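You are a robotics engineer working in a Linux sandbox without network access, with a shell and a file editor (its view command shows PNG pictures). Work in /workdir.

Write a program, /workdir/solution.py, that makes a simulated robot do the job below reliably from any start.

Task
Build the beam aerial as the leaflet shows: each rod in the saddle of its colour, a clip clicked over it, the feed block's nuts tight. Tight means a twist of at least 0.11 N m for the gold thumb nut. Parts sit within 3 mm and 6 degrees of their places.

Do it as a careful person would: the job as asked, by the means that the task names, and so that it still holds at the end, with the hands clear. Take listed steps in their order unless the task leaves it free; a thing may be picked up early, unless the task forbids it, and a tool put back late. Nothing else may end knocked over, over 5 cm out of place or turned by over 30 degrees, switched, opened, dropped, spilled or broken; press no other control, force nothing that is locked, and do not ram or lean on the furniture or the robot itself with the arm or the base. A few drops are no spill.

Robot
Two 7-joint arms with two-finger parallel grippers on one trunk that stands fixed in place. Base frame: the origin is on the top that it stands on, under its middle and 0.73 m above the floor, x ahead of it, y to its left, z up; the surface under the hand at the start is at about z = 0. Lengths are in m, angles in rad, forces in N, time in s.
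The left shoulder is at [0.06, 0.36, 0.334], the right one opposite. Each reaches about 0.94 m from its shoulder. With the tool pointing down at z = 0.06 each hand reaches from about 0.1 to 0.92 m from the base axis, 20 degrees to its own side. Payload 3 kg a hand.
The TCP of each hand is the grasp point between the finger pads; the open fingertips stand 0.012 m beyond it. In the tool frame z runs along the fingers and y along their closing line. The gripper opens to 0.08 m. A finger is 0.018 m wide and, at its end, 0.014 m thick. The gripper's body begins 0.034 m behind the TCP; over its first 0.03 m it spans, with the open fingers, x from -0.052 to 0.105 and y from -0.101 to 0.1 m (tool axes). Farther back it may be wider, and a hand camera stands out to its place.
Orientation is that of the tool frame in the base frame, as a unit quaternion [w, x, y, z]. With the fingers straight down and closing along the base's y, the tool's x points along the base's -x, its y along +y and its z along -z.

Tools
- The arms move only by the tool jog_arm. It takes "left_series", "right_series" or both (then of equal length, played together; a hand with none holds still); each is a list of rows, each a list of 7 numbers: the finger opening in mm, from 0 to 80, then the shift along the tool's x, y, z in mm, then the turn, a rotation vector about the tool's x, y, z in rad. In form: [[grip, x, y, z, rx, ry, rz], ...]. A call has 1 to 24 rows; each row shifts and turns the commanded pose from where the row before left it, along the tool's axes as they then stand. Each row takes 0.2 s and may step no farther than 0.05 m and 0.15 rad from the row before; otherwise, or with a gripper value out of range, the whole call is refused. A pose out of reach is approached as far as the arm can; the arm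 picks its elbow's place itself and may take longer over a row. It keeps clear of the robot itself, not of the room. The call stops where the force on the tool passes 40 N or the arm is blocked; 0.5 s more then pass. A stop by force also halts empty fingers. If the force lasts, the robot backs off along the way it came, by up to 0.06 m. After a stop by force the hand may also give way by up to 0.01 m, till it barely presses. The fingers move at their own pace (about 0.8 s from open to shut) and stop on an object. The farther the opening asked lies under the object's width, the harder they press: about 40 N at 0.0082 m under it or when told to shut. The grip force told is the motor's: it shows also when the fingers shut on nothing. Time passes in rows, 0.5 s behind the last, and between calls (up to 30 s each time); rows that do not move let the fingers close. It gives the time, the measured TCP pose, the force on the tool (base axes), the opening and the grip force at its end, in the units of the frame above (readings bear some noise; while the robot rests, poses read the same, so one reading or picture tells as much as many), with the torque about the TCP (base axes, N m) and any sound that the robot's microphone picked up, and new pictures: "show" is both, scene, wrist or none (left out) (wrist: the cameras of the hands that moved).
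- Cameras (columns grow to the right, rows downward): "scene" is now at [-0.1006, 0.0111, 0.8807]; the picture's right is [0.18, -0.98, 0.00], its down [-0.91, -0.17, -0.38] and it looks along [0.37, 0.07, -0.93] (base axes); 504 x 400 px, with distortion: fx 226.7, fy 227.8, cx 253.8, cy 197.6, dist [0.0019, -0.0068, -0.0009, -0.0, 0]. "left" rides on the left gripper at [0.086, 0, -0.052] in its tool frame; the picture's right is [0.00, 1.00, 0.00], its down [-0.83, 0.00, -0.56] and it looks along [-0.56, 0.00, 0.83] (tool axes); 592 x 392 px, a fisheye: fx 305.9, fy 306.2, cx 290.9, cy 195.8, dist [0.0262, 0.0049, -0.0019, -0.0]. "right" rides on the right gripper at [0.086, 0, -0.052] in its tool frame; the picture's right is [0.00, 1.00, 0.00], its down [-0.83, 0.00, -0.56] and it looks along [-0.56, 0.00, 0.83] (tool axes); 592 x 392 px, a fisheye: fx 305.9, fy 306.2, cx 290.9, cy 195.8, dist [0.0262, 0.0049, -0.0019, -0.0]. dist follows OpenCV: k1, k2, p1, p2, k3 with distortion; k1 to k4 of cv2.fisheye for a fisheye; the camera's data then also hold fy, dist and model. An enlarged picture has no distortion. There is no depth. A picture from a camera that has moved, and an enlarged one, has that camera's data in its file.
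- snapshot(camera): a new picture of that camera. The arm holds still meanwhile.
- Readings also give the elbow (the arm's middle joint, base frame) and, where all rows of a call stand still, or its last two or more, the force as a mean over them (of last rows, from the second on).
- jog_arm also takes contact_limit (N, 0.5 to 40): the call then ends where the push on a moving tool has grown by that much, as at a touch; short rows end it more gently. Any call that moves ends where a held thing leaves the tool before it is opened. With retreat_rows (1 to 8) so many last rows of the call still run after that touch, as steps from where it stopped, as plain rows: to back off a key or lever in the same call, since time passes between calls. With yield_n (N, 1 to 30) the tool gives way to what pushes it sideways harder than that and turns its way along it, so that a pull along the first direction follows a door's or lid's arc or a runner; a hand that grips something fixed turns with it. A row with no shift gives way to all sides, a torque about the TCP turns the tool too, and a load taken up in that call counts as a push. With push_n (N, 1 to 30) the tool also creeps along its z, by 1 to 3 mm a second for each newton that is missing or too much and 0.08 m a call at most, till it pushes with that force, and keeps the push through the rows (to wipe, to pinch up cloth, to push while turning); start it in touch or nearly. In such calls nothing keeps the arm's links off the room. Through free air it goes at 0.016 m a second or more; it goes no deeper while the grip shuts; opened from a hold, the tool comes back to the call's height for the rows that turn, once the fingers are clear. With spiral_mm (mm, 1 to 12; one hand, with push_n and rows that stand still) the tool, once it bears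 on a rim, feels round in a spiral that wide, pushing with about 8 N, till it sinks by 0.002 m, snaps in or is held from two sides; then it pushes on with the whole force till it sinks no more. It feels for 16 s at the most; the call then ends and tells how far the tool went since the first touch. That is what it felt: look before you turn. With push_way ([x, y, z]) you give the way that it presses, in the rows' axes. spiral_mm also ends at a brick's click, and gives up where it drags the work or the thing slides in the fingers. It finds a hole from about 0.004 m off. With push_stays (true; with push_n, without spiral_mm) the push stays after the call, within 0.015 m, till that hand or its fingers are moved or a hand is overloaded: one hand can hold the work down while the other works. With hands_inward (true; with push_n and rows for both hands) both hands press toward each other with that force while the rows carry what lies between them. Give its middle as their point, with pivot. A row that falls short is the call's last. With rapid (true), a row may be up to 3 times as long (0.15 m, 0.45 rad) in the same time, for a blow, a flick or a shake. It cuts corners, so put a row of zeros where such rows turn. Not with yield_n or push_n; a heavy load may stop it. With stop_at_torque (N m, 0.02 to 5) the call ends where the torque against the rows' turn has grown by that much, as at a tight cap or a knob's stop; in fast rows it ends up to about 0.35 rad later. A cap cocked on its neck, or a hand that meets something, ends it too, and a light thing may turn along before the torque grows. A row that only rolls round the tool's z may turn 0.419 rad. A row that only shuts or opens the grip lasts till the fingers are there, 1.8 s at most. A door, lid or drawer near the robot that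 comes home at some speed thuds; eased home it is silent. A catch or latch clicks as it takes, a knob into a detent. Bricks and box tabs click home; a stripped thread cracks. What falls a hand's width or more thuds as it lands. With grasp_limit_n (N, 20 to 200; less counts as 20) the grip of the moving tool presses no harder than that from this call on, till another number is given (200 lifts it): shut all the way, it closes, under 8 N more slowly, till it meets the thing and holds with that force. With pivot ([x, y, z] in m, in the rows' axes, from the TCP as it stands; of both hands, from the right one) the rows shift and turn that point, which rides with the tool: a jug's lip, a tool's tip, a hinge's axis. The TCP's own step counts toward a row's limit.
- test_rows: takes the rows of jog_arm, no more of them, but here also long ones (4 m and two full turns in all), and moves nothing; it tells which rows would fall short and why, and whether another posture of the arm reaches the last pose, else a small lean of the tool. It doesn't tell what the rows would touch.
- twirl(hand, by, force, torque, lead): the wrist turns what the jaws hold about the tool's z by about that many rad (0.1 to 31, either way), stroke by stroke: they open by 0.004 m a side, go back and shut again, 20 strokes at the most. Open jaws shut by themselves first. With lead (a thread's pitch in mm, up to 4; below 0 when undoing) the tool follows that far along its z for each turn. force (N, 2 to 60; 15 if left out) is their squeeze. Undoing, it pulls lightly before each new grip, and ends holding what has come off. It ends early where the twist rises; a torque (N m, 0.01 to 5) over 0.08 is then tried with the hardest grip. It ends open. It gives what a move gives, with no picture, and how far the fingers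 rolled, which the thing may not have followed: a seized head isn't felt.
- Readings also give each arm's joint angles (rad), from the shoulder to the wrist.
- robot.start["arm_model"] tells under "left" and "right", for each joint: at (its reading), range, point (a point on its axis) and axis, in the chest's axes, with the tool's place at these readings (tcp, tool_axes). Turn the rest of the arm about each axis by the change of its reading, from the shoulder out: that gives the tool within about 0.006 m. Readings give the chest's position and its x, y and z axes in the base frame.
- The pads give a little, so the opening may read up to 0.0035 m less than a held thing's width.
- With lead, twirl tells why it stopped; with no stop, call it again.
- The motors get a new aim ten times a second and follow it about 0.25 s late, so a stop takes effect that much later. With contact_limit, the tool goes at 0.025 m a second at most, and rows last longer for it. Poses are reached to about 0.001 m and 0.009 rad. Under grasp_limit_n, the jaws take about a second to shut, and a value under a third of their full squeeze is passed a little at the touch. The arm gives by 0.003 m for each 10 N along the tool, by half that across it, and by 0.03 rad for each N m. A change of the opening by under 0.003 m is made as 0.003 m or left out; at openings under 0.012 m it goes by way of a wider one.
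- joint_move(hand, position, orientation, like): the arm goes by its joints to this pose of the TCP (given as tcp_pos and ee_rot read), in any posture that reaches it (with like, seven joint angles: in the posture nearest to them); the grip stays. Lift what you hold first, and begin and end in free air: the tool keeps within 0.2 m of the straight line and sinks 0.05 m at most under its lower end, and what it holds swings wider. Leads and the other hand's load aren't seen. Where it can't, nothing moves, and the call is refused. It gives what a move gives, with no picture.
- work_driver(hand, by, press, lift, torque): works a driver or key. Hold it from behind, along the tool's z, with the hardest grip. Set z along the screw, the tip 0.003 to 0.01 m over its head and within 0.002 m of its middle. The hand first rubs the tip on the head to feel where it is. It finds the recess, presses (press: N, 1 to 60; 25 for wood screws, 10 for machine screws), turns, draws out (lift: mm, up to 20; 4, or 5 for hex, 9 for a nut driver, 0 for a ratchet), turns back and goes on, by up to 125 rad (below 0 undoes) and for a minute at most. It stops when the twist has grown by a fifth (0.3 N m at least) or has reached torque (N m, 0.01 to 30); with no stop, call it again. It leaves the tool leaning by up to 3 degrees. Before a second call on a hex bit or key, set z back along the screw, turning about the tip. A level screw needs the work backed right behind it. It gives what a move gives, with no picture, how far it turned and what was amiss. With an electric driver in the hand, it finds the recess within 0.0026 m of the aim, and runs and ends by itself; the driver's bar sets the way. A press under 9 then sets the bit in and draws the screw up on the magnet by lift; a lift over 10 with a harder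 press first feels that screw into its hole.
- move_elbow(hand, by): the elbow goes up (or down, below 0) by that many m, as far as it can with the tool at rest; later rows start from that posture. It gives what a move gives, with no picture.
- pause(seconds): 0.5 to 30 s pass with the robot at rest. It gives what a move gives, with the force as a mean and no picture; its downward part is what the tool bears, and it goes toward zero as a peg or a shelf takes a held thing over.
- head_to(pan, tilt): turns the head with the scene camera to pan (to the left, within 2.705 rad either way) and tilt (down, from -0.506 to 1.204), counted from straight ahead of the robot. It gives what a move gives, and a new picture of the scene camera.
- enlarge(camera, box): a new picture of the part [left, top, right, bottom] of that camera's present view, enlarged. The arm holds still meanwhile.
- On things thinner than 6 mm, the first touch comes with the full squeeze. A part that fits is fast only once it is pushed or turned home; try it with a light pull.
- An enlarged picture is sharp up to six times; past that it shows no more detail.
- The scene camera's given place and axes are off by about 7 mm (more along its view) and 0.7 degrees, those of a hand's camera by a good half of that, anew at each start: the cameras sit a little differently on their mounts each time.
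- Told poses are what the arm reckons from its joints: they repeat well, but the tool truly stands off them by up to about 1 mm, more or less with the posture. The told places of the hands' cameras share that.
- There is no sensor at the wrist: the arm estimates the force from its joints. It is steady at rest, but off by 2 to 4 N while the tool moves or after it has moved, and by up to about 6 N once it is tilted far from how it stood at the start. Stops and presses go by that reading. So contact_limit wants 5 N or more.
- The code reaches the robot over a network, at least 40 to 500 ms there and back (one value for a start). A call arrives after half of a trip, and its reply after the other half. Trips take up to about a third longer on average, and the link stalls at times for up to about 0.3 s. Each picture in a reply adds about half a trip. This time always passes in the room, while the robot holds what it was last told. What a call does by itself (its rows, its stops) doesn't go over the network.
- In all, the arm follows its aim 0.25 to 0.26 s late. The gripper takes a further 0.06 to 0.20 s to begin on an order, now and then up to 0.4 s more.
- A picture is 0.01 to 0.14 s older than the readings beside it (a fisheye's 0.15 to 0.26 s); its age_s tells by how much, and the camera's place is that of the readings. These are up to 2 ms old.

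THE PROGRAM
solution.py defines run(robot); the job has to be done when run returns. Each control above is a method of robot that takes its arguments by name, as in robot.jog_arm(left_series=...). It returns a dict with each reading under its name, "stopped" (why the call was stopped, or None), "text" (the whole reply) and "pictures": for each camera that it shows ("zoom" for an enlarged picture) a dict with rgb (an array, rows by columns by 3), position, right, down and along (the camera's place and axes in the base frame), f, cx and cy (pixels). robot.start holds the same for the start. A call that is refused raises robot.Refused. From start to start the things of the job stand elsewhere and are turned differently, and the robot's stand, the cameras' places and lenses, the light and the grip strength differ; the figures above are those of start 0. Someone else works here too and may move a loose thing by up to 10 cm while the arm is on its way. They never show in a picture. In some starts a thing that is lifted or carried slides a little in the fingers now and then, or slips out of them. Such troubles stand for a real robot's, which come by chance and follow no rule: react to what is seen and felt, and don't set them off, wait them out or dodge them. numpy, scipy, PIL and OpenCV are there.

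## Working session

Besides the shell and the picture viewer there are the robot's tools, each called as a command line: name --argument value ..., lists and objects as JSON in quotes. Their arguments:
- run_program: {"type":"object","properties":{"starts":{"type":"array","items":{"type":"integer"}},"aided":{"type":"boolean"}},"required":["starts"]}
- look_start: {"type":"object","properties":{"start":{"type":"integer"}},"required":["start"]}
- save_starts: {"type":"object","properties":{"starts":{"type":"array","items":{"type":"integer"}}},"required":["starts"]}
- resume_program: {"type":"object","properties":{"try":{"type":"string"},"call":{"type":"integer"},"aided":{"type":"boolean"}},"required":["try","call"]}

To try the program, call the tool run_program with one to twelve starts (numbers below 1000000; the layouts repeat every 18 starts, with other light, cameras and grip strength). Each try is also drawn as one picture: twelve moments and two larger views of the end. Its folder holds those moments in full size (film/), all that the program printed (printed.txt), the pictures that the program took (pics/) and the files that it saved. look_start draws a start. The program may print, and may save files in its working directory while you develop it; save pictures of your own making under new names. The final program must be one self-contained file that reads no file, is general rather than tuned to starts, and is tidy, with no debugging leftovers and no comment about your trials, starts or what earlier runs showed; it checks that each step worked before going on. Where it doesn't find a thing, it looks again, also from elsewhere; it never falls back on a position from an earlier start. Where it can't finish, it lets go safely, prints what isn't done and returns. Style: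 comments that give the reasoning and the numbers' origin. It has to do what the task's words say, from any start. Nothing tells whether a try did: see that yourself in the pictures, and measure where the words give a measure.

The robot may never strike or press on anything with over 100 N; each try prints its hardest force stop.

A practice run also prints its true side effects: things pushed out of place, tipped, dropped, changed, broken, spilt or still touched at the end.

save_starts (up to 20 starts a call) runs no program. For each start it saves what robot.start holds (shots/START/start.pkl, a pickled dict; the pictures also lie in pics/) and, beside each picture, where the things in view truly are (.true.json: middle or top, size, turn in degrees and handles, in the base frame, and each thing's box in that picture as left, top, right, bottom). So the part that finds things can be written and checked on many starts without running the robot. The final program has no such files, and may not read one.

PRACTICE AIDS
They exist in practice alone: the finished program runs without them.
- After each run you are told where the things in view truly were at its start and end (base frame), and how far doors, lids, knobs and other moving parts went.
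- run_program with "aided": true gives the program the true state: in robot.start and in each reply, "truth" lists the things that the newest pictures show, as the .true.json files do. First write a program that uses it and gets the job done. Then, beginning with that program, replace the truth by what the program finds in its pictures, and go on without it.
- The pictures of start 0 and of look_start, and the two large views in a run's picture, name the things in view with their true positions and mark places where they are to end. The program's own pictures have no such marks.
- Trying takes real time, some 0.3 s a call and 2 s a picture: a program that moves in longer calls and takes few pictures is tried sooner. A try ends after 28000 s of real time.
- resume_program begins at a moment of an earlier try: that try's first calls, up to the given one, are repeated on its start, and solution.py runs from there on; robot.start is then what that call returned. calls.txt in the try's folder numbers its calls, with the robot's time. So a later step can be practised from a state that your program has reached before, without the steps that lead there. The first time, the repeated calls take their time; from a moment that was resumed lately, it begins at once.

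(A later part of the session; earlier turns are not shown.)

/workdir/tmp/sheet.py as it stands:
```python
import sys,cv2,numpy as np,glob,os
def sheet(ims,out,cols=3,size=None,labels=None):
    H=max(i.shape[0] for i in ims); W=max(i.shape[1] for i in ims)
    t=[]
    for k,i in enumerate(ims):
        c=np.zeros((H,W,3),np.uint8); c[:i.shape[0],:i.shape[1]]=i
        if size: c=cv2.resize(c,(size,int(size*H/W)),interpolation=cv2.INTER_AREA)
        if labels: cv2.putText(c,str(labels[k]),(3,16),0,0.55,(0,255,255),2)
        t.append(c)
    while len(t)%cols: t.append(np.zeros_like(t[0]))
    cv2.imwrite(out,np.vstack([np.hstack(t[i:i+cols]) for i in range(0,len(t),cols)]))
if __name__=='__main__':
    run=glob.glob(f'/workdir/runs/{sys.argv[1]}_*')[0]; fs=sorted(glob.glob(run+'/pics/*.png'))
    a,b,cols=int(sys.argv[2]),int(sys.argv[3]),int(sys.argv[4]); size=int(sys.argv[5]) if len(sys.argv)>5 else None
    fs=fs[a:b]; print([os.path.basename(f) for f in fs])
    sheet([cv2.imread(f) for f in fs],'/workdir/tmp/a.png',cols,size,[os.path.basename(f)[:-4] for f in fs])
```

```bash
cd /workdir && cat src/c_view.py src/d_fit.py src/e_match.py src/g_chain.py
```

```text
# ----------------------------------------------------------------------------------------
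# Pictures, and fitting a shape's edges to them.
# ----------------------------------------------------------------------------------------

class View:
    """A picture with its camera; fix is the pose of the true camera in the told one."""

    def __init__(self, picture, fix=None):
        self.picture = picture
        axes = np.column_stack([picture[k] for k in ("right", "down", "along")])
        self.told = pose(picture["position"], Rotation.from_matrix(axes).as_matrix())
        self.camera = self.told if fix is None else self.told @ fix
        self.f = np.array([picture["f"], picture.get("fy", picture["f"])])
        self.centre = np.array([picture["cx"], picture["cy"]])
        self.rgb = np.asarray(picture["rgb"])
        self.size = np.array(self.rgb.shape[1::-1])
        self.smooth = None

    @property
    def eye(self):
        return self.camera[:3, 3]

    def project(self, points):
        local = (points - self.eye) @ self.camera[:3, :3]
        model, k = self.picture.get("model"), self.picture.get("dist")
        if model == "fisheye":
            r = np.maximum(norm(local[..., :2]), 1e-9)
            a = np.minimum(np.arctan2(r, local[..., 2]), 1.5)
            flat = local[..., :2] * (a * np.polyval([*k[::-1], 1], a * a) / r)[..., None]
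        else:
            flat = local[..., :2] / np.maximum(local[..., 2:], 1e-4)
            if model:  # The tangential terms move a point by under a pixel and are left out.
                r2 = np.minimum((flat ** 2).sum(-1, keepdims=True), 3)
                flat = flat * np.polyval([k[4], k[1], k[0], 1], r2)
        return flat * self.f + self.centre

    def shows(self, pixels, margin=2):
        return ((pixels >= margin) & (pixels <= self.size - 1 - margin)).all(-1)

    def scale(self, point):
        """Pixels to the metre at that point."""
        across = unit(np.cross(point - self.eye, self.camera[:3, 1]))
        return norm(self.project(point + MM * across) - self.project(point)) / MM

    def profile(self, pixels):
        """Colours at the pixels, as lightness and two colour differences of like weight."""
        if self.smooth is None:
            mix = np.array([[0.3, 0.5, 0.2], [1.0, -1.0, 0.0], [-0.4, -0.4, 0.8]], np.float32)
            self.smooth = cv2.GaussianBlur(np.log(self.rgb.astype(np.float32) + 25) @ mix.T,
                                           (0, 0), 0.8)
        return cv2.remap(self.smooth, pixels.astype(np.float32), None, cv2.INTER_LINEAR,
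                         borderMode=cv2.BORDER_REPLICATE)


def hidden(eye, points, things):
    """Which points the things, pairs of (solids, pose), hide from the eye."""
    out = np.zeros(len(points), bool)
    for solids, T in things:
        back = inverse(T)
        own_eye, own = carry(back, eye), carry(back, points)
        rays = unit(own - own_eye)
        for solid in solids:
            near = ~out & (norm(np.cross(rays, solid.middle - own_eye)) < solid.reach)
            if near.any():
                out[near] = solid.hides(own_eye, own[near])
    return out


def edges_seen(view, solids, T, blockers=()):
    """Points (in the shape's frame) on the edges that the view shows, the edges' normals in
    the picture, and whether each is on an outline rather than a crease."""
    eye = carry(inverse(T), view.eye)
    found = []
    for solid in solids:
        sight = unit(eye - solid.points)
        front1, front2 = (sight * solid.n1).sum(1) > 0, (sight * solid.n2).sum(1) > 0
        outline = front1 != front2
        crease = front1 & front2 & ((solid.n1 * solid.n2).sum(1) < 0.8)
        out = unit(solid.n1 + solid.n2)
        side = unit(np.cross(solid.along, sight))
        side *= np.sign((side * out).sum(1, keepdims=True))
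        points = solid.points + solid.radius * np.where(outline[:, None], side, out)
        keep = (outline | crease) & (np.abs((solid.along * sight).sum(1)) < 0.95)
        found.append(np.column_stack([points, solid.along, side, outline])[keep])
    found = np.vstack(found)
    found = found[view.shows(view.project(carry(T, found[:, :3])), 4)]
    found = found[~hidden(view.eye, carry(T, found[:, :3]), [(solids, T), *blockers])]
    points, along, side, outline = found[:, :3], found[:, 3:6], found[:, 6:9], found[:, 9] > 0
    pixels = view.project(carry(T, points))
    tangent = unit(view.project(carry(T, points + 0.2 * MM * along)) - pixels)
    normals = tangent[:, ::-1] * [1, -1]
    outward = view.project(carry(T, points + 0.2 * MM * side)) - pixels
    normals *= np.where((normals * outward).sum(1) < 0, -1, 1)[:, None]
    return points, normals, outline


def nudged(T, axes, step):
    """T after a shift and a turn about its own origin, both along the given axes."""
    return pose(T[:3, 3] + axes @ step[:3], turn(*(axes @ step[3:]))[:3, :3] @ T[:3, :3])


class Edges:
    """Where a picture has edges near those of a shape. Offsets are in pixels along the normals."""

    def __init__(self, view, solids, T, axes, spread, blockers, most=600):
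        self.view = view
        found = edges_seen(view, solids, T, blockers)
        chosen = np.random.default_rng(0).permutation(len(found[0]))[:most]
        self.points, self.normals, self.outline = (a[chosen] for a in found)
        self.weights = np.where(self.outline, 1.0, 0.6)
        if len(self.points) < 12:
            return
        self.pixels = view.project(carry(T, self.points))
        self.slopes = np.column_stack([self.offsets(nudged(T, axes, 1e-3 * step)) * 1e3
                                       for step in np.diag(spread)])
        self.fine = max(0.9, 0.15 * MM * view.scale(carry(T, self.points.mean(0))))
        self.reach = int(min(110, np.abs(self.slopes).sum(1).max() + 4 * self.fine))
        steps = np.arange(-self.reach - 2, self.reach + 3)
        line = self.pixels[:, None] + steps[:, None] * self.normals[:, None]
        aside = 1.3 * self.normals[:, None, ::-1] * [1, -1]
        left, middle, right = (view.profile(line + k * aside) for k in (-1, 0, 1))
        colours = (left + middle + right) / 3
        # An edge that crosses the line at a slant changes the colour sideways too: take that off.
        change = norm(colours[:, 2:] - colours[:, :-2]) - 0.6 * norm(right - left)[:, 1:-1]
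        before, here, after = change[:, :-2], change[:, 1:-1], change[:, 2:]
        peak = (here >= before) & (here > after) & (here > 0)
        # Grain changes the log colour by about 0.02, a true edge by 0.1 or more.
        self.strength = np.where(peak, here ** 2 / (here ** 2 + 0.07 ** 2), 0).astype(np.float32)
        self.sharp = np.where(peak, here, 0)
        self.places = steps[2:-2] + np.where(
            peak, 0.5 * (after - before) / np.maximum(2 * here - before - after, 1e-6), 0)

    def offsets(self, T):
        return ((self.view.project(carry(T, self.points)) - self.pixels) * self.normals).sum(1)

    def search(self):
        """The step, in units of the spread, that puts most edges on edges: a cloud of guesses
        is narrowed round the best, while the edges are blurred less and less."""
        rng = np.random.default_rng(0)
        free = norm(self.slopes.T) > 0
        typical = np.sqrt((self.slopes ** 2).sum(1).mean())
        guesses = rng.uniform(-1, 1, (4000, 6)) * free
        rows = np.arange(len(self.points))
        for size in (0.1, 0.06, 0.035, 0.02, 0.01):
            width = max(self.fine, size * typical)
            spill = np.exp(-0.5 * (np.arange(-int(3 * width), int(3 * width) + 1) / width) ** 2)
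            table = np.minimum(cv2.filter2D(self.strength, -1, spill[None],
                                            borderType=cv2.BORDER_CONSTANT), 1)
            columns = np.clip(np.rint(guesses @ self.slopes.T) + self.reach, 0, 2 * self.reach)
            scores = table[rows, columns.astype(int)] @ self.weights / self.weights.sum()
            best = guesses[np.argsort(0.01 * (guesses ** 2).sum(1) - scores)[:60]]
            guesses = np.vstack([best, np.repeat(best, 25, 0)
                                 + rng.normal(0, 1.5 * size, (1500, 6)) * free]).clip(-1.1, 1.1)
        return best[0]

    def match(self, offsets, width):
        """For each point the picture's edge that is strongest and nearest, and its worth."""
        near = np.exp(-0.5 * ((self.places - offsets[:, None]) / width) ** 2)
        rows, columns = np.arange(len(near)), (np.sqrt(self.sharp) * near).argmax(1)
        return self.places[rows, columns], self.strength[rows, columns] * near[rows, columns]


def fit(view, solids, T, spread, axes=np.eye(3), blockers=()):
    """Moves a shape from T onto its edges in the picture, by up to spread (three shifts and
    three turns along the axes). Gives the pose and the share of its outline that was found."""
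    spread = np.array(spread, float)
    edges = Edges(view, solids, T, axes, spread, blockers)
    if len(edges.points) < 12:
        return T, 0.0
    start, step = T, edges.search()
    # The search was linear in the step, so take the edges anew where it ended.
    edges = Edges(view, solids, nudged(start, axes, step * spread), axes, spread, blockers)
    if len(edges.points) < 12:
        return T, 0.0
    for width in edges.fine * np.array([3, 2.5, 2, 2, 1.5, 1.5, 1.5]):
        offsets = edges.offsets(nudged(start, axes, step * spread))
        places, worth = edges.match(offsets, width)
        # Points on one edge err together, so all of them count as about 20 measurements.
        weighted = edges.slopes.T * worth * edges.weights * 20 / len(worth) / edges.fine ** 2
        step = step + np.linalg.solve(weighted @ edges.slopes + 4 * np.eye(6),
                                      weighted @ (places - offsets) - 4 * step)
    T = nudged(start, axes, step * spread)
    worth = edges.match(edges.offsets(T), 2 * edges.fine)[1]
    return T, float(worth[edges.outline].mean()) if edges.outline.any() else 0.0


def calibrate(views, poses, blockers):
    """The true camera's pose in the told one, and the boom's pose, from one hand's views of
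    the boom and the boom's pose as fitted in each of them alone."""
    tiny = np.full(6, 1e-4)
    seen = [Edges(v, SHAPES["boom"], T, np.eye(3), tiny, b)
            for v, T, b in zip(views, poses, blockers)]
    matches = [e.match(np.zeros(len(e.points)), 2 * e.fine) for e in seen]
    # How far off things may be: the camera on its mount (about 4 mm and 0.4 degrees in all),
    # the boom (it stands level on the table), and the arm in each view.
    sigma = np.concatenate([[3 * MM] * 3, [0.35 * DEG] * 3,
                            [10 * MM, 10 * MM, 0.4 * MM, 0.02 * DEG, 0.02 * DEG, 3 * DEG],
                            np.tile([0.25 * MM] * 3 + [0.03 * DEG] * 3, len(views))])
    first = pose(poses[0][:3, 3] * [1, 1, 0], (0, 0, rotvec(poses[0])[2]))

    def unpack(x):
        x = (x * sigma).reshape(-1, 6)
        return pose(x[0, :3], x[0, 3:]), nudged(first, np.eye(3), x[1]), x[2:]

    def misfit(x):
        fix, boom, slack = unpack(x)
        out = [x]
        for e, (places, worth), off in zip(seen, matches, slack):
            T = e.view.camera @ inverse(e.view.told @ fix @ pose(off[:3], off[3:])) @ boom
            out.append((e.offsets(T) - places) / e.fine * np.sqrt(worth * 60 / len(worth)))
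        return np.concatenate(out)

    return unpack(least_squares(misfit, np.zeros(len(sigma)), diff_step=None).x)[:2]


# ----------------------------------------------------------------------------------------
# Finding shapes by their colours.
# ----------------------------------------------------------------------------------------

TABLE_RGB = np.array([140.0, 105.0, 75.0])  # the bench top in plain light


def table_colour(rgb):
    """The bench's colour in this picture: the densest cluster of colours near its brown."""
    logs = np.log(rgb[::6, ::6].reshape(-1, 3) + 5.0)
    mix = np.array([[1, -1, 0], [0, -1, 1], [0.05, 0.1, 0.05]])  # lightness counts little
    middle = np.log(TABLE_RGB + 5)
    for width in (0.12, 0.09, 0.06, 0.05, 0.04):
        weights = np.exp(-0.5 * (norm((logs - middle) @ mix.T) / width) ** 2) + 1e-12
        middle = weights @ logs / weights.sum()
    return np.exp(middle) - 5


def stuffs(rgb, table):
    """For each stuff a map, 0 to 1, of where the picture shows it. Scaling the bench to its
    plain colour takes out the camera's cast and exposure; the bench then has a hue of 28
    degrees and a saturation of 0.46, or down to 0.25 in the sun."""
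    scaled = cv2.GaussianBlur(rgb.astype(np.float32), (0, 0), 0.6) * (TABLE_RGB / table)
    hue, saturation, value = cv2.split(cv2.cvtColor(scaled.astype(np.float32), cv2.COLOR_RGB2HSV))
    value /= TABLE_RGB[0]

    def tint(middle, width, least):
        off = np.abs((hue - middle + 180) % 360 - 180)
        return (ramp(off, width + 4, width - 4) * ramp(saturation, least - 0.07, least + 0.07)
                * ramp(value, 0.12, 0.25))

    maps = {"red": tint(356, 16, 0.45), "orange": tint(27, 13, 0.66), "yellow": tint(52, 12, 0.45),
            "green": tint(115, 40, 0.3), "blue": tint(213, 20, 0.4), "purple": tint(282, 28, 0.33),
            "pale": ramp(saturation, 0.29, 0.17) * ramp(value, 0.45, 0.7),
            "black": ramp(saturation, 0.38, 0.26) * ramp(value, 0.85, 0.6)}
    maps["gold"] = np.maximum(maps["yellow"], tint(33, 12, 0.68))
    maps["table"] = tint(28, 14, 0.2) * ramp(saturation, 0.68, 0.58)
    return maps


def covered(view, things, grown):
    """A map of the pixels that the things cover, each grown by that many metres."""
    mask = np.zeros(view.rgb.shape[:2], np.uint8)
    for solids, T in things:
        for solid in solids:
            # Small solids by their corners; long ones are bent by the lens, so piece by piece.
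            points = carry(T, solid.corners if solid.reach < 0.04 else solid.points[::5])
            points = points[unit(points - view.eye) @ view.camera[:3, 2] > 0.2]
            if len(points) < 3:
                continue
            along = points @ np.linalg.svd(points - points.mean(0), full_matrices=False)[2][0]
            for start in np.arange(along.min(), along.max(), 0.07):
                piece = points[(along >= start) & (along < start + 0.08)]
                if len(piece):
                    hull = cv2.convexHull(view.project(piece).clip(-2000, 3000).astype(np.int32))
                    rim = (grown + solid.radius) * view.f[0] / norm(piece[0] - view.eye)
                    cv2.fillConvexPoly(mask, hull, 1)
                    cv2.polylines(mask, [hull], True, 1, 1 + min(100, int(2 * rim)))
    return mask


class Survey:
    """A view's colour maps, less what known things hide, seen from above on level planes."""

    def __init__(self, view, table, blockers, grown=2 * MM):
        self.view, self.blockers = view, blockers
        seen = 1 - covered(view, blockers, grown).astype(np.float32)
        self.maps = {name: (seen * share).astype(np.float32)
                     for name, share in stuffs(view.rgb, table).items()}
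        self.maps["seen"] = seen

    def at(self, name, points):
        pixels = self.view.project(points).astype(np.float32)
        return cv2.remap(self.maps[name], pixels, None, cv2.INTER_LINEAR)

    def blobs(self, name, height, size):
        """Places on the plane at that height round which a fair share of a patch of that size
        shows the stuff."""
        eye, cell = self.view.eye, size / 8
        half = min(0.9, 1.6 * (eye[2] - height))
        steps = np.arange(-half, half, cell)
        grid = np.stack(np.meshgrid(eye[0] + steps, eye[1] + steps, [height]), -1)[:, :, 0]
        share = cv2.GaussianBlur(self.at(name, grid), (0, 0), 3)
        tops = (share > 0.15) & (share >= cv2.dilate(share, np.ones((11, 11), np.uint8)))
        # Broad flat tops are bigger things: the robot, the leaflet, the floor.
        tops &= cv2.blur(share, (33, 33)) < 0.5 * share
        return grid[tops][np.argsort(-share[tops])]

    def match(self, solids, poses, centre, slack, cell=MM):
        """Tries each pose, given about the centre, shifted level by up to slack. Gives for
        each its best shift and a score: 1 where each stuff fills its outline and ends there."""
        eye, rim = self.view.eye, 4
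        wide = max(norm(solid.middle) + solid.reach for solid in solids) * 1.3
        half, spare = int(wide / cell) + 2 * rim, int(slack / cell)
        steps = np.arange(-half - spare, half + spare + 1) * cell
        level = centre[2] + np.mean([T[2, 3] for T in poses])
        grid = np.stack(np.meshgrid(centre[0] + steps, centre[1] + steps, [level]), -1)[:, :, 0]
        names = sorted({solid.stuff for solid in solids} & set(self.maps))
        patches = {name: self.at(name, grid).ravel() for name in [*names, "seen"]}
        moves = np.array(list(itertools.product(range(-spare, spare + 1, 1 + spare // 8), repeat=2)))
        starts = (moves[:, 1] + spare) * len(steps) + moves[:, 0] + spare

        def share(name, mask):
            cells = (rows * len(steps) + columns)[::1 + len(rows) // 160] + starts[:, None]
            seen = patches["seen"][cells].sum(1)
            return patches[name][cells].sum(1) / (seen + 1), seen / max(1, cells.shape[1])

        found = []
        for T in poses:
            masks = {name: np.zeros((2 * half + 1,) * 2, np.uint8) for name in names}
            for solid in solids:
                if solid.stuff in masks:
                    rays = carry(T, solid.hull) + centre - eye
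                    flat = eye + rays * ((level - eye[2]) / rays[:, 2:]) - centre
                    outline = cv2.convexHull(((flat[:, :2] / cell + half) * 8).astype(np.int32))
                    cv2.fillConvexPoly(masks[solid.stuff], outline, 1, shift=3)
            score = 0
            for name, mask in masks.items():
                ring = cv2.dilate(mask, np.ones((2 * rim + 1,) * 2, np.uint8)) - mask
                (inside, seen), (outside, _) = share(name, mask), share(name, ring)
                # What is mostly hidden can't vouch for much.
                score += (inside - outside) * ramp(seen, 0.1, 0.6) / len(masks)
            best = score.argmax()
            found.append((float(score[best]), pose(centre + [*moves[best] * cell, 0]) @ T))
        return sorted(found, key=lambda pair: -pair[0])


def find_boom(survey):
    """The boom's pose and a score, from the row of its six coloured saddles."""
    spots = np.array([[x * MM, 0, 0.05] for x in SADDLE_X.values()])
    best = 0.0, None
    for colour in ("green", "blue", "purple", "red"):
        for blob in survey.blobs(colour, 0.05, 0.03)[:6]:
            poses = np.array([pose(blob * [1, 1, 0], (0, 0, yaw)) @ shift(-SADDLE_X[colour] * MM)
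                              for yaw in np.arange(0, 360, 1.5) * DEG])
            patch = np.array(list(itertools.product((-8, 0, 8), (-8, 0, 8), (0,)))) * MM
            score = np.mean([survey.at(name, np.einsum("nij,pj->npi", poses[:, :3, :3], spot + patch)
                                       + poses[:, None, :3, 3]).mean(1)
                             for name, spot in zip(COLOURS, spots)], 0)
            if score.max() > best[0]:
                best = score.max(), poses[score.argmax()]
    return best

# ----------------------------------------------------------------------------------------
# The arm's joints, to foresee where a move leaves the elbow and how near its stops.
# ----------------------------------------------------------------------------------------

def between(A, B, step, turn_step):
    """Evenly spaced poses on the straight way from A (left out) to B."""
    distance, angle = apart(A, B)
    count = max(1, int(np.ceil(max(distance / step, angle / turn_step))))
    spin = rotvec(inverse(A) @ B)
    return [pose(A[:3, 3] + t * (B - A)[:3, 3], (A @ turn(*(t * spin)))[:3, :3])
            for t in np.arange(1, count + 1) / count]


class Chain:
    def __init__(self, model, chest):
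        self.at = np.array(model["at"])
        self.low, self.high = np.array(model["range"]).T
        self.points = carry(chest, model["point"])
        self.axes = unit(np.array(model["axis"])) @ chest[:3, :3].T
        axes = Rotation.from_matrix(np.array(model["tool_axes"]).T).as_matrix()
        self.tool = chest @ pose(model["tcp"], axes)
        self.shoulder = self.points[0]

    def forward(self, joints):
        """The tool's pose, and a point on each joint's axis with the axis."""
        R, p = np.eye(3), np.zeros(3)
        points, axes = np.empty((7, 3)), np.empty((7, 3))
        for k, angle in enumerate(joints - self.at):
            points[k], axes[k] = R @ self.points[k] + p, R @ self.axes[k]
            R = R @ cv2.Rodrigues(self.axes[k] * angle)[0]
            p = points[k] - R @ self.points[k]
        return pose(p, R) @ self.tool, points, axes

    def follow(self, joints, T, rounds=6):
        """The joints that reach T with the least motion, as the robot picks them, or None."""
        for _ in range(rounds):
            tool, points, axes = self.forward(joints)
            error = np.r_[(T - tool)[:3, 3], cv2.Rodrigues(T[:3, :3] @ tool[:3, :3].T)[0][:, 0]]
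            if norm(error) < 1e-3:
                return joints
            J = np.vstack([np.cross(axes, tool[:3, 3] - points).T, axes.T])
            step = J.T @ np.linalg.solve(J @ J.T + 1e-5 * np.eye(6), error)
            joints = joints + step * min(1, 0.5 / np.abs(step).max())
        return None

    def spare(self, joints):
        """The angle left to the nearest stop."""
        return np.minimum(joints - self.low, self.high - joints).min()
```

```bash
cd /workdir && cat tmp/dev.py tmp/proto.py tmp/e1.py tmp/e2.py; head -c 5000 tmp/truth.txt
```

```text
import sys,glob,pickle,json,os,time
import numpy as np, cv2
np.set_printoptions(precision=4,suppress=True,linewidth=170)
sys.path.insert(0,'/workdir/tmp')
from sheet import sheet
def source(upto='zz'):
    return ''.join(open(f).read() for f in sorted(glob.glob('/workdir/src/*.py')) if os.path.basename(f)<=upto+'zzz')
def load(g,upto='zz'):
    open('/workdir/tmp/_all.py','w').write(source(upto))
    exec(compile(source(upto),'/workdir/tmp/_all.py','exec'),g)
def log(run):
    return pickle.load(open(sorted(glob.glob(f'/workdir/runs/{run}_*' if '_' not in run else f'/workdir/runs/{run}'))[0]+'/log.pkl','rb'))
def overlay(g,view,things,k=1,blockers=()):
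    im=cv2.resize(view.rgb[...,::-1],None,fx=k,fy=k,interpolation=cv2.INTER_CUBIC).copy()
    for solids,T in things:
        P,n,o=g['edges_seen'](view,solids,T,blockers)
        uv=(view.project(g['carry'](T,P))+0.5)*k-0.5
        for (u,v),oo in zip(uv,o): cv2.circle(im,(int(u*16),int(v*16)),20,(255,0,255) if oo else (255,128,0),-1,cv2.LINE_AA,4)
    return im

import pickle
LOG=[]
DOWN=np.diag([-1.,1,-1,1])
def down(at,yaw=0.,pitch=0.): return pose(at,(0,0,yaw))@DOWN@turn(y=pitch)
class Arm:
    def __init__(s,robot,hand):
        s.robot,s.hand=robot,hand; s.note(robot.start); s.aim=s.tcp; s.opening=min(80,round(s.width/MM))
        s.mount=None
    def note(s,r):
        h=s.hand; w,x,y,z=r[h+'_ee_rot']
        s.tcp=pose(r[h+'_tcp_pos'],Rotation.from_quat([x,y,z,w]).as_matrix()); s.width=r[h+'_gripper_width']; s.force=np.array(r[h+'_force']); s.reply=r; s.joints=np.array(r[h+'_joint angles'])
        return r
    def say(s,tag=''):
        r=s.reply; h=s.hand
        extra=[l for l in r['text'].split('\n') if not l.startswith(('left_','right_','t:','chest','head','left j','right j'))]
        print(tag,h,'t',r['t'],(s.tcp[:3,3]/MM).round(1),'err',((s.tcp-s.aim)[:3,3]/MM).round(1),(rotvec(s.tcp@inverse(s.aim))/DEG).round(1),'F',r[h+'_force'],'M',r[h+'_moment'],'w',s.width,r[h+'_gripper_force'],extra)
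    def go(s,*poses,step=0.04,astep=0.13,opening=None,still=0,tag='',**kw):
        if opening is not None: s.opening=opening
        rows=[];A=s.aim
        for B in poses:
            d,a=apart(A,B); n=max(1,int(np.ceil(max(d/step,a/astep)))); rv=rotvec(inverse(A)@B)/n; dp=(B-A)[:3,3]/n
            for i in range(n):
                rows.append([float(s.opening),*map(float,A[:3,:3].T@dp/MM),*map(float,rv)]); A=pose(A[:3,3]+dp,(A@turn(*rv))[:3,:3])
        rows+=[[float(s.opening),0,0,0,0,0,0]]*still
        s.aim=A
        for i in range(0,len(rows),24):
            r=s.note(s.robot.jog_arm(**{s.hand+'_series':rows[i:i+24]},**kw))
            if r['stopped']: break
        s.say(tag); LOG.append(('go',dict(r,hand=s.hand,aim=s.aim,tag=tag)))
        d,a=apart(s.aim,s.tcp)
        if r['stopped'] or 'push_n' in kw: s.aim=s.tcp
        elif tag=='free' : s.aim=nudged(s.aim,np.eye(3),(1 if d>0.003 else 0.4)*np.r_[(s.tcp-s.aim)[:3,3],rotvec(s.tcp@inverse(s.aim))])
        return r
    def grip(s,opening,**kw): return s.go(opening=opening,still=1,tag='grip',**kw)
    def zoom(s,P,half,name=''):
        pic=dict(rgb=np.zeros((392,592,3)),f=305.9,fy=306.2,cx=290.9,cy=195.8,dist=[0.0262,0.0049,-0.0019,0],model='fisheye'); C=s.tcp@pose((0.086,0,-0.052),np.array([[0,1,0],[-0.8268,0,-0.5625],[-0.5625,0,0.8268]]).T)
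        pic.update(position=C[:3,3],right=C[:3,0],down=C[:3,1],along=C[:3,2])
        u,v=View(pic).project(np.array(P)); u=np.clip(u,half,592-half); v=np.clip(v,half,392-half)
        r=s.robot.enlarge(camera=s.hand,box=[int(u-half),int(v-half),int(u+half),int(v+half)]); LOG.append((name,dict(r,hand=s.hand,tcp=s.tcp)))
        return View(r['pictures']['zoom'],FIX[s.hand])
def save(): pickle.dump(LOG,open('log.pkl','wb'))
FIX={'left':np.array([[0.9999974, -0.0003939, 0.0022606, -1.24e-05], [0.0003913, 0.9999992, 0.0011703, -0.0055678], [-0.002261, -0.0011694, 0.9999968, 0.0086363], [0.0, 0.0, 0.0, 1.0]]),'right':np.array([[0.999997, 0.0010408, -0.0022077, -0.0017641], [-0.001054, 0.9999817, -0.0059641, 0.0007786], [0.0022015, 0.0059664, 0.9999798, -0.0004652], [0.0, 0.0, 0.0, 1.0]])}
BOOM={'left':np.array([[0.0004701, 0.9999999, -3.7e-05, 0.3795645], [-0.9999999, 0.0004701, 0.0002277, 0.006598], [0.0002277, 3.68e-05, 1.0, -0.0008194], [0.0, 0.0, 0.0, 1.0]]),'right':np.array([[0.0003077, 1.0, 1.59e-05, 0.380648], [-0.9999998, 0.0003077, 0.0005071, 0.0071042], [0.0005071, -1.6e-05, 0.9999999, 0.0002664], [0.0, 0.0, 0.0, 1.0]])}
def run(robot):
    try: main(robot)
    finally: save()
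def main(robot):
    L,R=Arm(robot,'left'),Arm(robot,'right')
    R.go(down((0.53,0.03,0.42)),down((0.35,-0.4,0.35)),tag='free')
    a=L; B=BOOM['left']
    # pull the block out from beside the boom, by its width
    P=pose((0.4362,0.1168,0.007),(0,0,-23*DEG))
    G=P@down((0.022,0,0.008),np.pi*0)
    a.go(down((0.42,0.3,0.2)),shift(z=0.09)@G,opening=44,tag='free')
    a.zoom(P[:3,3],120,'block')
    a.go(G,step=0.01,contact_limit=8); a.grip(0)
    a.go(shift(z=0.003)@G,shift(0.03,0.0,0.003)@G,step=0.01,contact_limit=10)
    a.go(shift(0.05,0.0,0.003)@G@turn(z=-23*DEG),step=0.01,astep=0.05,contact_limit=10)
    a.go(shift(z=0.09)@a.aim,tag='free')
    H=inverse(G)@P
    goal=B@shift(SEAT_X*MM,0,0.059)
    a.go(shift(z=0.04)@goal@turn(z=np.pi)@inverse(H),tag='free')
    goal=goal@turn(z=np.pi)
    v=a.zoom(goal[:3,3]+[0,0,0.03],130,'held')
    T,q=fit(v,SHAPES['block'],a.tcp@H,[3*MM,1.5*MM,3*MM,1*DEG,3*DEG,1*DEG],a.tcp[:3,:3]); H2=inverse(a.tcp)@T
    print('held',q,(H2-H)[:3,3]/MM,rotvec(H2@inverse(H))/DEG)
    T=goal@inverse(H2)
    a.go(shift(z=0.029)@T,step=0.005); a.zoom(goal[:3,3]+[0,0,0.02],130,'held')
    a.go(shift(z=-0.002)@T,step=0.003,contact_limit=8); print('left to go',(a.tcp-T)[:3,3]/MM)
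    a.grip(44); a.go(shift(z=0.07)@a.tcp,tag='free'); a.zoom(goal[:3,3],100,'placed')
    # nut
    P=shift(0.2463,0.0638,0.0065)
    G=down((0.2463,0.0638,0.0155),0)
    a.go(shift(z=0.1)@G,opening=34,tag='free'); v=a.zoom(P[:3,3],50,'nut'); P,q=fit(v,SHAPES['nut'],P,[3*MM,3*MM,0,0,0,0]); print(P[:3,3],q)
    G=P@down((0,0,0.009))
    a.go(G,step=0.01,contact_limit=8); H=inverse(a.tcp)@P; H[1,3]=0; a.grip(0)
    goal=B@shift(STUD_X[1]*MM,0,0.066+0.0065)@turn(z=np.pi/2)
    a.go(shift(z=0.1)@G,shift(z=0.025)@goal@inverse(H),tag='free')
    v=a.zoom(goal[:3,3]+[0,0,0.02],60,'held')
    T,q=fit(v,SHAPES['nut'],a.tcp@H,[2*MM,1*MM,1*MM,0,0,0],a.tcp[:3,:3]); H2=inverse(a.tcp)@T
    print('held',q,(H2-H)[:3,3]/MM)
    T=goal@inverse(H2)
    a.go(shift(z=0.014)@T,step=0.005)
    a.go(T,step=0.002,contact_limit=6); print('left to go',(a.tcp-T)[:3,3]/MM)
    a.zoom(goal[:3,3]+[0,0,0.005],60,'on')
    for k in range(4):
        r=a.note(robot.twirl(hand='left',by=6.3,force=15,torque=0.16,lead=1.0)); a.aim=a.tcp; a.opening=round(a.width/MM); a.say('twirl'); LOG.append(('twirl',r))
        v=a.zoom(goal[:3,3]+[0,0,0.005],60,'twirled')
        print('nut',(fit(v,SHAPES['nut'],goal@shift(z=0.004),[0.5*MM,0.5*MM,6*MM,0,0,0])[0]-goal)[:3,3]/MM,'tool',(a.tcp-T)[:3,3]/MM)
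    print(r['text'])
    a.go(shift(z=0.07)@a.tcp,tag='free'); a.zoom(goal[:3,3],100,'placed')
def run(robot):
    try: main(robot)
    finally: save()
def main(robot):
    L,R=Arm(robot,'left'),Arm(robot,'right')
    a=L; B=BOOM['left']
    goal=B@shift(STUD_X[1]*MM,0,0.066+0.0065)@turn(z=np.pi/2)
    def strokes(a,goal,n):
        for k in range(n):
            lo,hi=-3.64774+0.15,2.07694-0.15
            sign=-1 if a.hand=='left' else 1
            j=a.joints[6]; back=(j-hi if sign<0 else lo-j); span=hi-lo
            m=int(np.ceil(abs(back)/0.41)); 
            r=a.note(robot.jog_arm(**{a.hand+'_series':[[26,0,0,0,0,0,0]]+[[26,0,0,0,0,0,back/m]]*m})); a.say('back'); print(a.joints)
            m=int(np.ceil(span/0.41))
            r=a.note(robot.jog_arm(**{a.hand+'_series':[[0,0,0,0,0,0,0]]+[[0,0,0,0.8*span/2/np.pi/m,0,0,span/m]]*m},grasp_limit_n=20)); a.say('fwd'); print(a.joints)
            if r['stopped']: break
        a.aim=a.tcp
    strokes(a,goal,1)
    v=a.zoom(goal[:3,3]+[0,0,0.005],60,'twirled')
    r=a.note(robot.twirl(hand='left',by=12,force=25,torque=0.16,lead=0.8)); a.aim=a.tcp; a.opening=round(a.width/MM); a.say('twirl')
    v=a.zoom(goal[:3,3]+[0,0,0.005],60,'twirled')
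    print('nut',(fit(v,SHAPES['nut'],goal@shift(z=0.001),[0.5*MM,0.5*MM,3*MM,0,0,0])[0]-goal)[:3,3]/MM)
    r=a.note(robot.twirl(hand='left',by=1,force=15,torque=0.16,lead=0.8)); a.aim=a.tcp; a.opening=round(a.width/MM); a.say('twirl')
    v=a.zoom(goal[:3,3]+[0,0,0.005],60,'twirled')
    a.go(shift(z=0.07)@a.tcp,tag='free'); a.go(down((0.35,0.25,0.2),np.sign(a.joints[6])*1.5),down((0.35,0.4,0.3)),tag='free')
    # rod
    a=R; B=BOOM['right']
    P=pose((0.2015,-0.0745,0.007),(0,0,104*DEG)); G=P@down((0,0,0.0125),-np.pi/2)
    a.go(down((0.3,-0.15,0.25)),shift(z=0.09)@G,opening=30,tag='free')
    v=a.zoom(P[:3,3],130,'rod'); P,q=fit(v,SHAPES['blue'],P,[3*MM,3*MM,0,0,0,2*DEG]); print(P[:3,3],q); G=P@down((0,0,0.0125),-np.pi/2)
    a.go(shift(z=0.02)@G); a.go(G,step=0.01,contact_limit=8); H=inverse(a.tcp)@P; H[1,3]=0; a.grip(0,grasp_limit_n=200)
    goal=B@shift(SADDLE_X['blue']*MM,0,0.059)@turn(z=np.pi)
    a.go(shift(z=0.09)@G,shift(z=0.025)@goal@inverse(H),tag='free')
    v=a.zoom(goal[:3,3]+[0,0,0.015],80,'held')
    T,q=fit(v,SHAPES['blue'],a.tcp@H,[2*MM,1*MM,1*MM,1*DEG,2*DEG,1*DEG],a.tcp[:3,:3]); H2=inverse(a.tcp)@T
    print('held',q,(H2-H)[:3,3]/MM,rotvec(H2@inverse(H))/DEG)
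    T=goal@inverse(H2)
    a.go(shift(z=0.009)@T,step=0.005); a.zoom(goal[:3,3]+[0,0,0.005],60,'held')
    a.go(shift(z=-0.002)@T,step=0.002,contact_limit=6); print('left to go',(a.tcp-T)[:3,3]/MM)
    a.grip(30); a.go(shift(z=0.06)@a.tcp,tag='free'); a.zoom(goal[:3,3],60,'placed')
    # clip: stand it up, then press it on
    P=pose((0.2663,-0.0143,0.008),(0,0,15.6*DEG))@turn(x=-np.pi/2)
    flat=pose((0.2663,-0.0143,0.008),(0,0,15.6*DEG))
    G=flat@down((0,0,0.012),np.pi/2)
    a.go(shift(z=0.09)@G,opening=42,tag='free'); a.zoom(P[:3,3],60,'clip')
    a.go(shift(z=0.02)@G); a.go(G,step=0.01,contact_limit=8); a.grip(0)
    spot=pose((0.22,-0.13,0.008),(0,0,-140*DEG+np.pi))
    print(robot.test_rows(right_series=[[0,0,0,-10,0,0,0]])['text'])
    a.go(shift(z=0.03)@G,shift(z=0.03)@spot@down((0,0,0.012),np.pi/2),tag='free'); a.go(shift(z=-0.001)@spot@down((0,0,0.012),np.pi/2),step=0.005,contact_limit=6); a.grip(42)
    a.go(shift(z=0.06)@a.tcp,tag='free'); P=spot@turn(x=-np.pi/2)
    v=a.zoom(P[:3,3],60,'clip'); P,q=fit(v,SHAPES['clip'],P,[3*MM,3*MM,0,0,0,4*DEG]); print(P[:3,3],q); spot=P@turn(x=np.pi/2)
    for pitch in (50*DEG,):
        G=spot@down((0,0.008,0.0095),np.pi/2,pitch); print('tool z',G[:3,2],'web',P[:3,2])
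        if G[:3,2]@P[:3,2]>0: G=spot@down((0,0.008,0.0095),-np.pi/2,pitch); print('other')
    a.go(shift(z=0.04)@G,tag='free'); print(a.joints); a.zoom(P[:3,3],80,'clip')
    a.go(G,step=0.008,contact_limit=8); H=inverse(a.tcp)@P; H[1,3]=0; a.grip(0); a.zoom(P[:3,3],60,'held')
    U=spot@shift(z=0.0023); U=U if (U@inverse(H))[:3,1]@G[:3,1]>0 else U@turn(z=np.pi)
    T=U@inverse(H); T=T@pose(H[:3,3])@turn(y=10*DEG)@pose(-H[:3,3])
    a.go(shift(z=0.04)@G,shift(z=0.03)@T,tag='free'); print(a.joints,T)
    a.go(shift(z=0.0005)@T,step=0.005,contact_limit=6); a.zoom(P[:3,3],60,'held'); a.grip(42); a.zoom(P[:3,3],60,'stood')
    a.go(shift(z=0.05)@a.tcp,shift(z=0.07)@U@down((0,0,0),np.pi/2 if (U@down((0,0,0),np.pi/2))[:3,1]@T[:3,1]>0 else -np.pi/2),tag='free')
    v=a.zoom(U[:3,3],60,'clip'); P,q=fit(v,SHAPES['clip'],U,[5*MM,5*MM,0,0,0,8*DEG]); print((P-U)[:3,3]/MM,q)
    G=P@down((0,0,0.0105),np.pi/2); G=G if G[:3,1]@T[:3,1]>0 else G@turn(z=np.pi)
    a.go(shift(z=0.02)@G); a.go(G,step=0.01,contact_limit=8); H=inverse(a.tcp)@P; H[1,3]=0; a.grip(0)
    goal=B@shift(SADDLE_X['blue']*MM,0,0.0623); goal=goal if (goal@inverse(H))[0,0]<0 else goal@turn(z=np.pi)
    a.go(shift(z=0.09)@G,shift(z=0.025)@goal@inverse(H),tag='free')
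    v=a.zoom(goal[:3,3]+[0,0,0.02],70,'held')
    T,q=fit(v,SHAPES['clip'],a.tcp@H,[2*MM,1*MM,1*MM,1*DEG,2*DEG,1*DEG],a.tcp[:3,:3]); H2=inverse(a.tcp)@T
    print('held',q,(H2-H)[:3,3]/MM,rotvec(H2@inverse(H))/DEG)
    T=goal@inverse(H2)
    a.go(shift(z=0.009)@T,step=0.005); a.zoom(goal[:3,3]+[0,0,0.005],60,'held')
    a.go(shift(z=-0.004)@T,step=0.002,contact_limit=6); print('left to go',(a.tcp-T)[:3,3]/MM); a.zoom(goal[:3,3]+[0,0,0.005],60,'held')
    for f in (8,15,25):
        a.go(still=8,push_n=f); print('left to go',(a.tcp-T)[:3,3]/MM)
    a.zoom(goal[:3,3]+[0,0,0.005],60,'held')
    a.go(shift(z=0.004)@a.tcp,step=0.001,contact_limit=30,still=2); print('left to go',(a.tcp-T)[:3,3]/MM)
    a.grip(42); a.go(shift(z=0.06)@a.tcp,tag='free'); a.zoom(goal[:3,3],60,'placed')
START 0 [0.4393, 0.5081, 0.3515] [0.5366, 0.0359, 0.3622] [0.185, 1.182] [-0.1006  0.0111  0.8807]
    red aerial rod [0.312, 0.351, 0.007] [0.014, 0.174, 0.014] 81.0 0
    orange aerial rod [0.364, -0.305, 0.007] [0.014, 0.153, 0.014] -81.0 0
    yellow aerial rod [0.112, -0.225, 0.007] [0.014, 0.15, 0.014] 120.0 0
    green aerial rod [0.412, 0.516, 0.007] [0.014, 0.147, 0.014] -46.0 0
    blue aerial rod [0.201, -0.074, 0.007] [0.014, 0.144, 0.014] 104.0 0
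    purple aerial rod [0.336, 0.187, 0.007] [0.014, 0.14, 0.014] -174.0 0
    black feed block [0.436, 0.117, 0.007] [0.068, 0.164, 0.014] -23.0 0
    white saddle clip [0.452, 0.314, 0.008] [0.027, 0.016, 0.02] -174.0 90
    white saddle clip [0.355, -0.019, 0.008] [0.027, 0.016, 0.02] -165.0 90
    white saddle clip [0.227, 0.127, 0.008] [0.027, 0.016, 0.02] -116.0 90
    white saddle clip [0.504, -0.056, 0.008] [0.027, 0.016, 0.02] -102.0 90
    white saddle clip [0.267, -0.224, 0.008] [0.027, 0.016, 0.02] -121.0 90
    white saddle clip [0.266, -0.014, 0.008] [0.027, 0.016, 0.02] -164.0 90
    gold thumb nut [0.347, -0.065, 0.007] [0.018, 0.018, 0.013] 148.0 0
    gold thumb nut [0.246, 0.064, 0.007] [0.018, 0.018, 0.013] 4.0 0
    aerial leaflet [0.648, 0.03, 0.133] [0.42, 0.193, 0.265] -92.0 0
START 1 [0.4383, 0.5193, 0.3787] [0.5126, -0.0281, 0.2798] [0.084, 1.058] [-0.0903  0.0059  0.8888]
    red aerial rod [0.403, 0.483, 0.007] [0.014, 0.174, 0.014] 82.0 0
    orange aerial rod [0.34, -0.334, 0.007] [0.014, 0.153, 0.014] 91.0 0
    yellow aerial rod [0.213, -0.208, 0.007] [0.014, 0.15, 0.014] 89.0 0
    green aerial rod [0.309, 0.417, 0.007] [0.014, 0.147, 0.014] 82.0 0
    blue aerial rod [0.45, -0.225, 0.007] [0.014, 0.144, 0.014] -23.0 0
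    purple aerial rod [0.183, 0.29, 0.007] [0.014, 0.14, 0.014] -93.0 0
    black feed block [0.469, 0.134, 0.007] [0.068, 0.164, 0.014] -4.0 0
    white saddle clip [0.241, -0.27, 0.008] [0.027, 0.016, 0.02] 60.0 90
    white saddle clip [0.085, 0.136, 0.008] [0.027, 0.016, 0.02] 121.0 90
    white saddle clip [0.367, 0.164, 0.008] [0.027, 0.016, 0.02] -25.0 90
    white saddle clip [0.42, -0.003, 0.008] [0.027, 0.016, 0.02] 99.0 90
    white saddle clip [0.209, -0.005, 0.008] [0.027, 0.016, 0.02] 125.0 90
    white saddle clip [0.305, -0.282, 0.008] [0.027, 0.016, 0.02] 55.0 90
    gold thumb nut [0.434, -0.062, 0.007] [0.018, 0.018, 0.013] -151.0 0
    gold thumb nut [0.272, 0.039, 0.007] [0.018, 0.018, 0.013] -31.0 0
    aerial leaflet [0.623, 0.003, 0.133] [0.42, 0.193, 0.265] -91.0 0
START 2 [0.6676, 0.1718, 0.3582] [0.5716, -0.2546, 0.3705] [-0.234, 1.11] [-0.0957 -0.0154  0.8852]
    red aerial rod [0.288, 0.298, 0.007] [0.014, 0.174, 0.014] -79.0 0
    orange aerial rod [0.448, -0.408, 0.007] [0.014, 0.153, 0.014] -87.0 0
    yellow aerial rod [0.347, -0.406, 0.007] [0.014, 0.15, 0.014] 179.0 0
    green aerial rod [0.215, 0.023, 0.007] [0.014, 0.147, 0.014] 95.0 0
    blue aerial rod [0.321, -0.189, 0.007] [0.014, 0.144, 0.014] -159.0 0
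    purple aerial rod [0.293, 0.18, 0.007] [0.014, 0.14, 0.014] -137.0 0
    black feed block [0.464, 0.053, 0.007] [0.068, 0.164, 0.014] -91.0 0
    white saddle clip [0.421, -0.118, 0.008] [0.027, 0.016, 0.02] -111.0 90
    white saddle clip [0.135, -0.259, 0.008] [0.027, 0.016, 0.02] -124.0 90
    white saddle clip [0.199, -0.203, 0.008] [0.027, 0.016, 0.02] 51.0 90
    white saddle clip [0.208, -0.385, 0.008] [0.027, 0.016, 0.02] -176.0 90
    white saddle clip [0.531, -0.308, 0.008] [0.027, 0.016, 0.02] 10.0 90
    white saddle clip [0.274, -0.29, 0.008] [0.027, 0.016, 0.02] -102.0 90
    gold thumb nut [0.172, -0.16, 0.007] [0.018, 0.018, 0.013] -103.0 0
    gold thumb nut [0.344, -0.557, 0.007] [0.018, 0.018, 0.013] -8.0 0
    aerial leaflet [0.667, -0.076, 0.133] [0.42, 0.193, 0.265] -92.0 0
START 3 [0.5716, 0.1847, 0.287] [0.5508, -0.3698, 0.3732] [-0.391, 1.028] [-0.0933 -0.0275  0.8908]
    red aerial rod [0.268, -0.103, 0.007] [0.014, 0.174, 0.014] 13.0 0
    orange aerial rod [0.394, -0.511, 0.007] [0.014, 0.153, 0.014] -91.0 0
    yellow aerial rod [0.246, -0.624, 0.007] [0.014, 0.15, 0.014] 16.0 0
    green aerial rod [0.473, 0.323, 0.007] [0.014, 0.147, 0.014] -169.0 0
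    blue aerial rod [0.265, -0.246, 0.007] [0.014, 0.144, 0.014] 92.0 0
    purple aerial rod [0.526, 0.164, 0.007] [0.014, 0.14, 0.014] 175.0 0
    black feed block [0.425, -0.056, 0.007] [0.068, 0.164, 0.014] 5.0 0
    white saddle clip [0.347, -0.077, 0.008] [0.027, 0.016, 0.02] 30.0 90
    white saddle clip [0.31, 0.109, 0.008] [0.027, 0.016, 0.02] 156.0 90
    white saddle clip [0.112, -0.09, 0.008] [0.027, 0.016, 0.02] 152.0 90
    white saddle clip [0.416, 0.089, 0.008] [0.027, 0.016, 0.02] -153.0 90
    white saddle clip [0.273, 0.046, 0.008] [0.027, 0.016, 0.02] 133.0 90
    white saddle clip [0.323, -0.153, 0.008] [0.027, 0.016, 0.02] 90.0 90
    gold thumb nut [0.396, -0.459, 0.007] [0.018, 0.018, 0.013] 16.0 0
    gold thumb nut [0.225, -0.3, 0.007] [0.018, 0.018, 0.013] 
```

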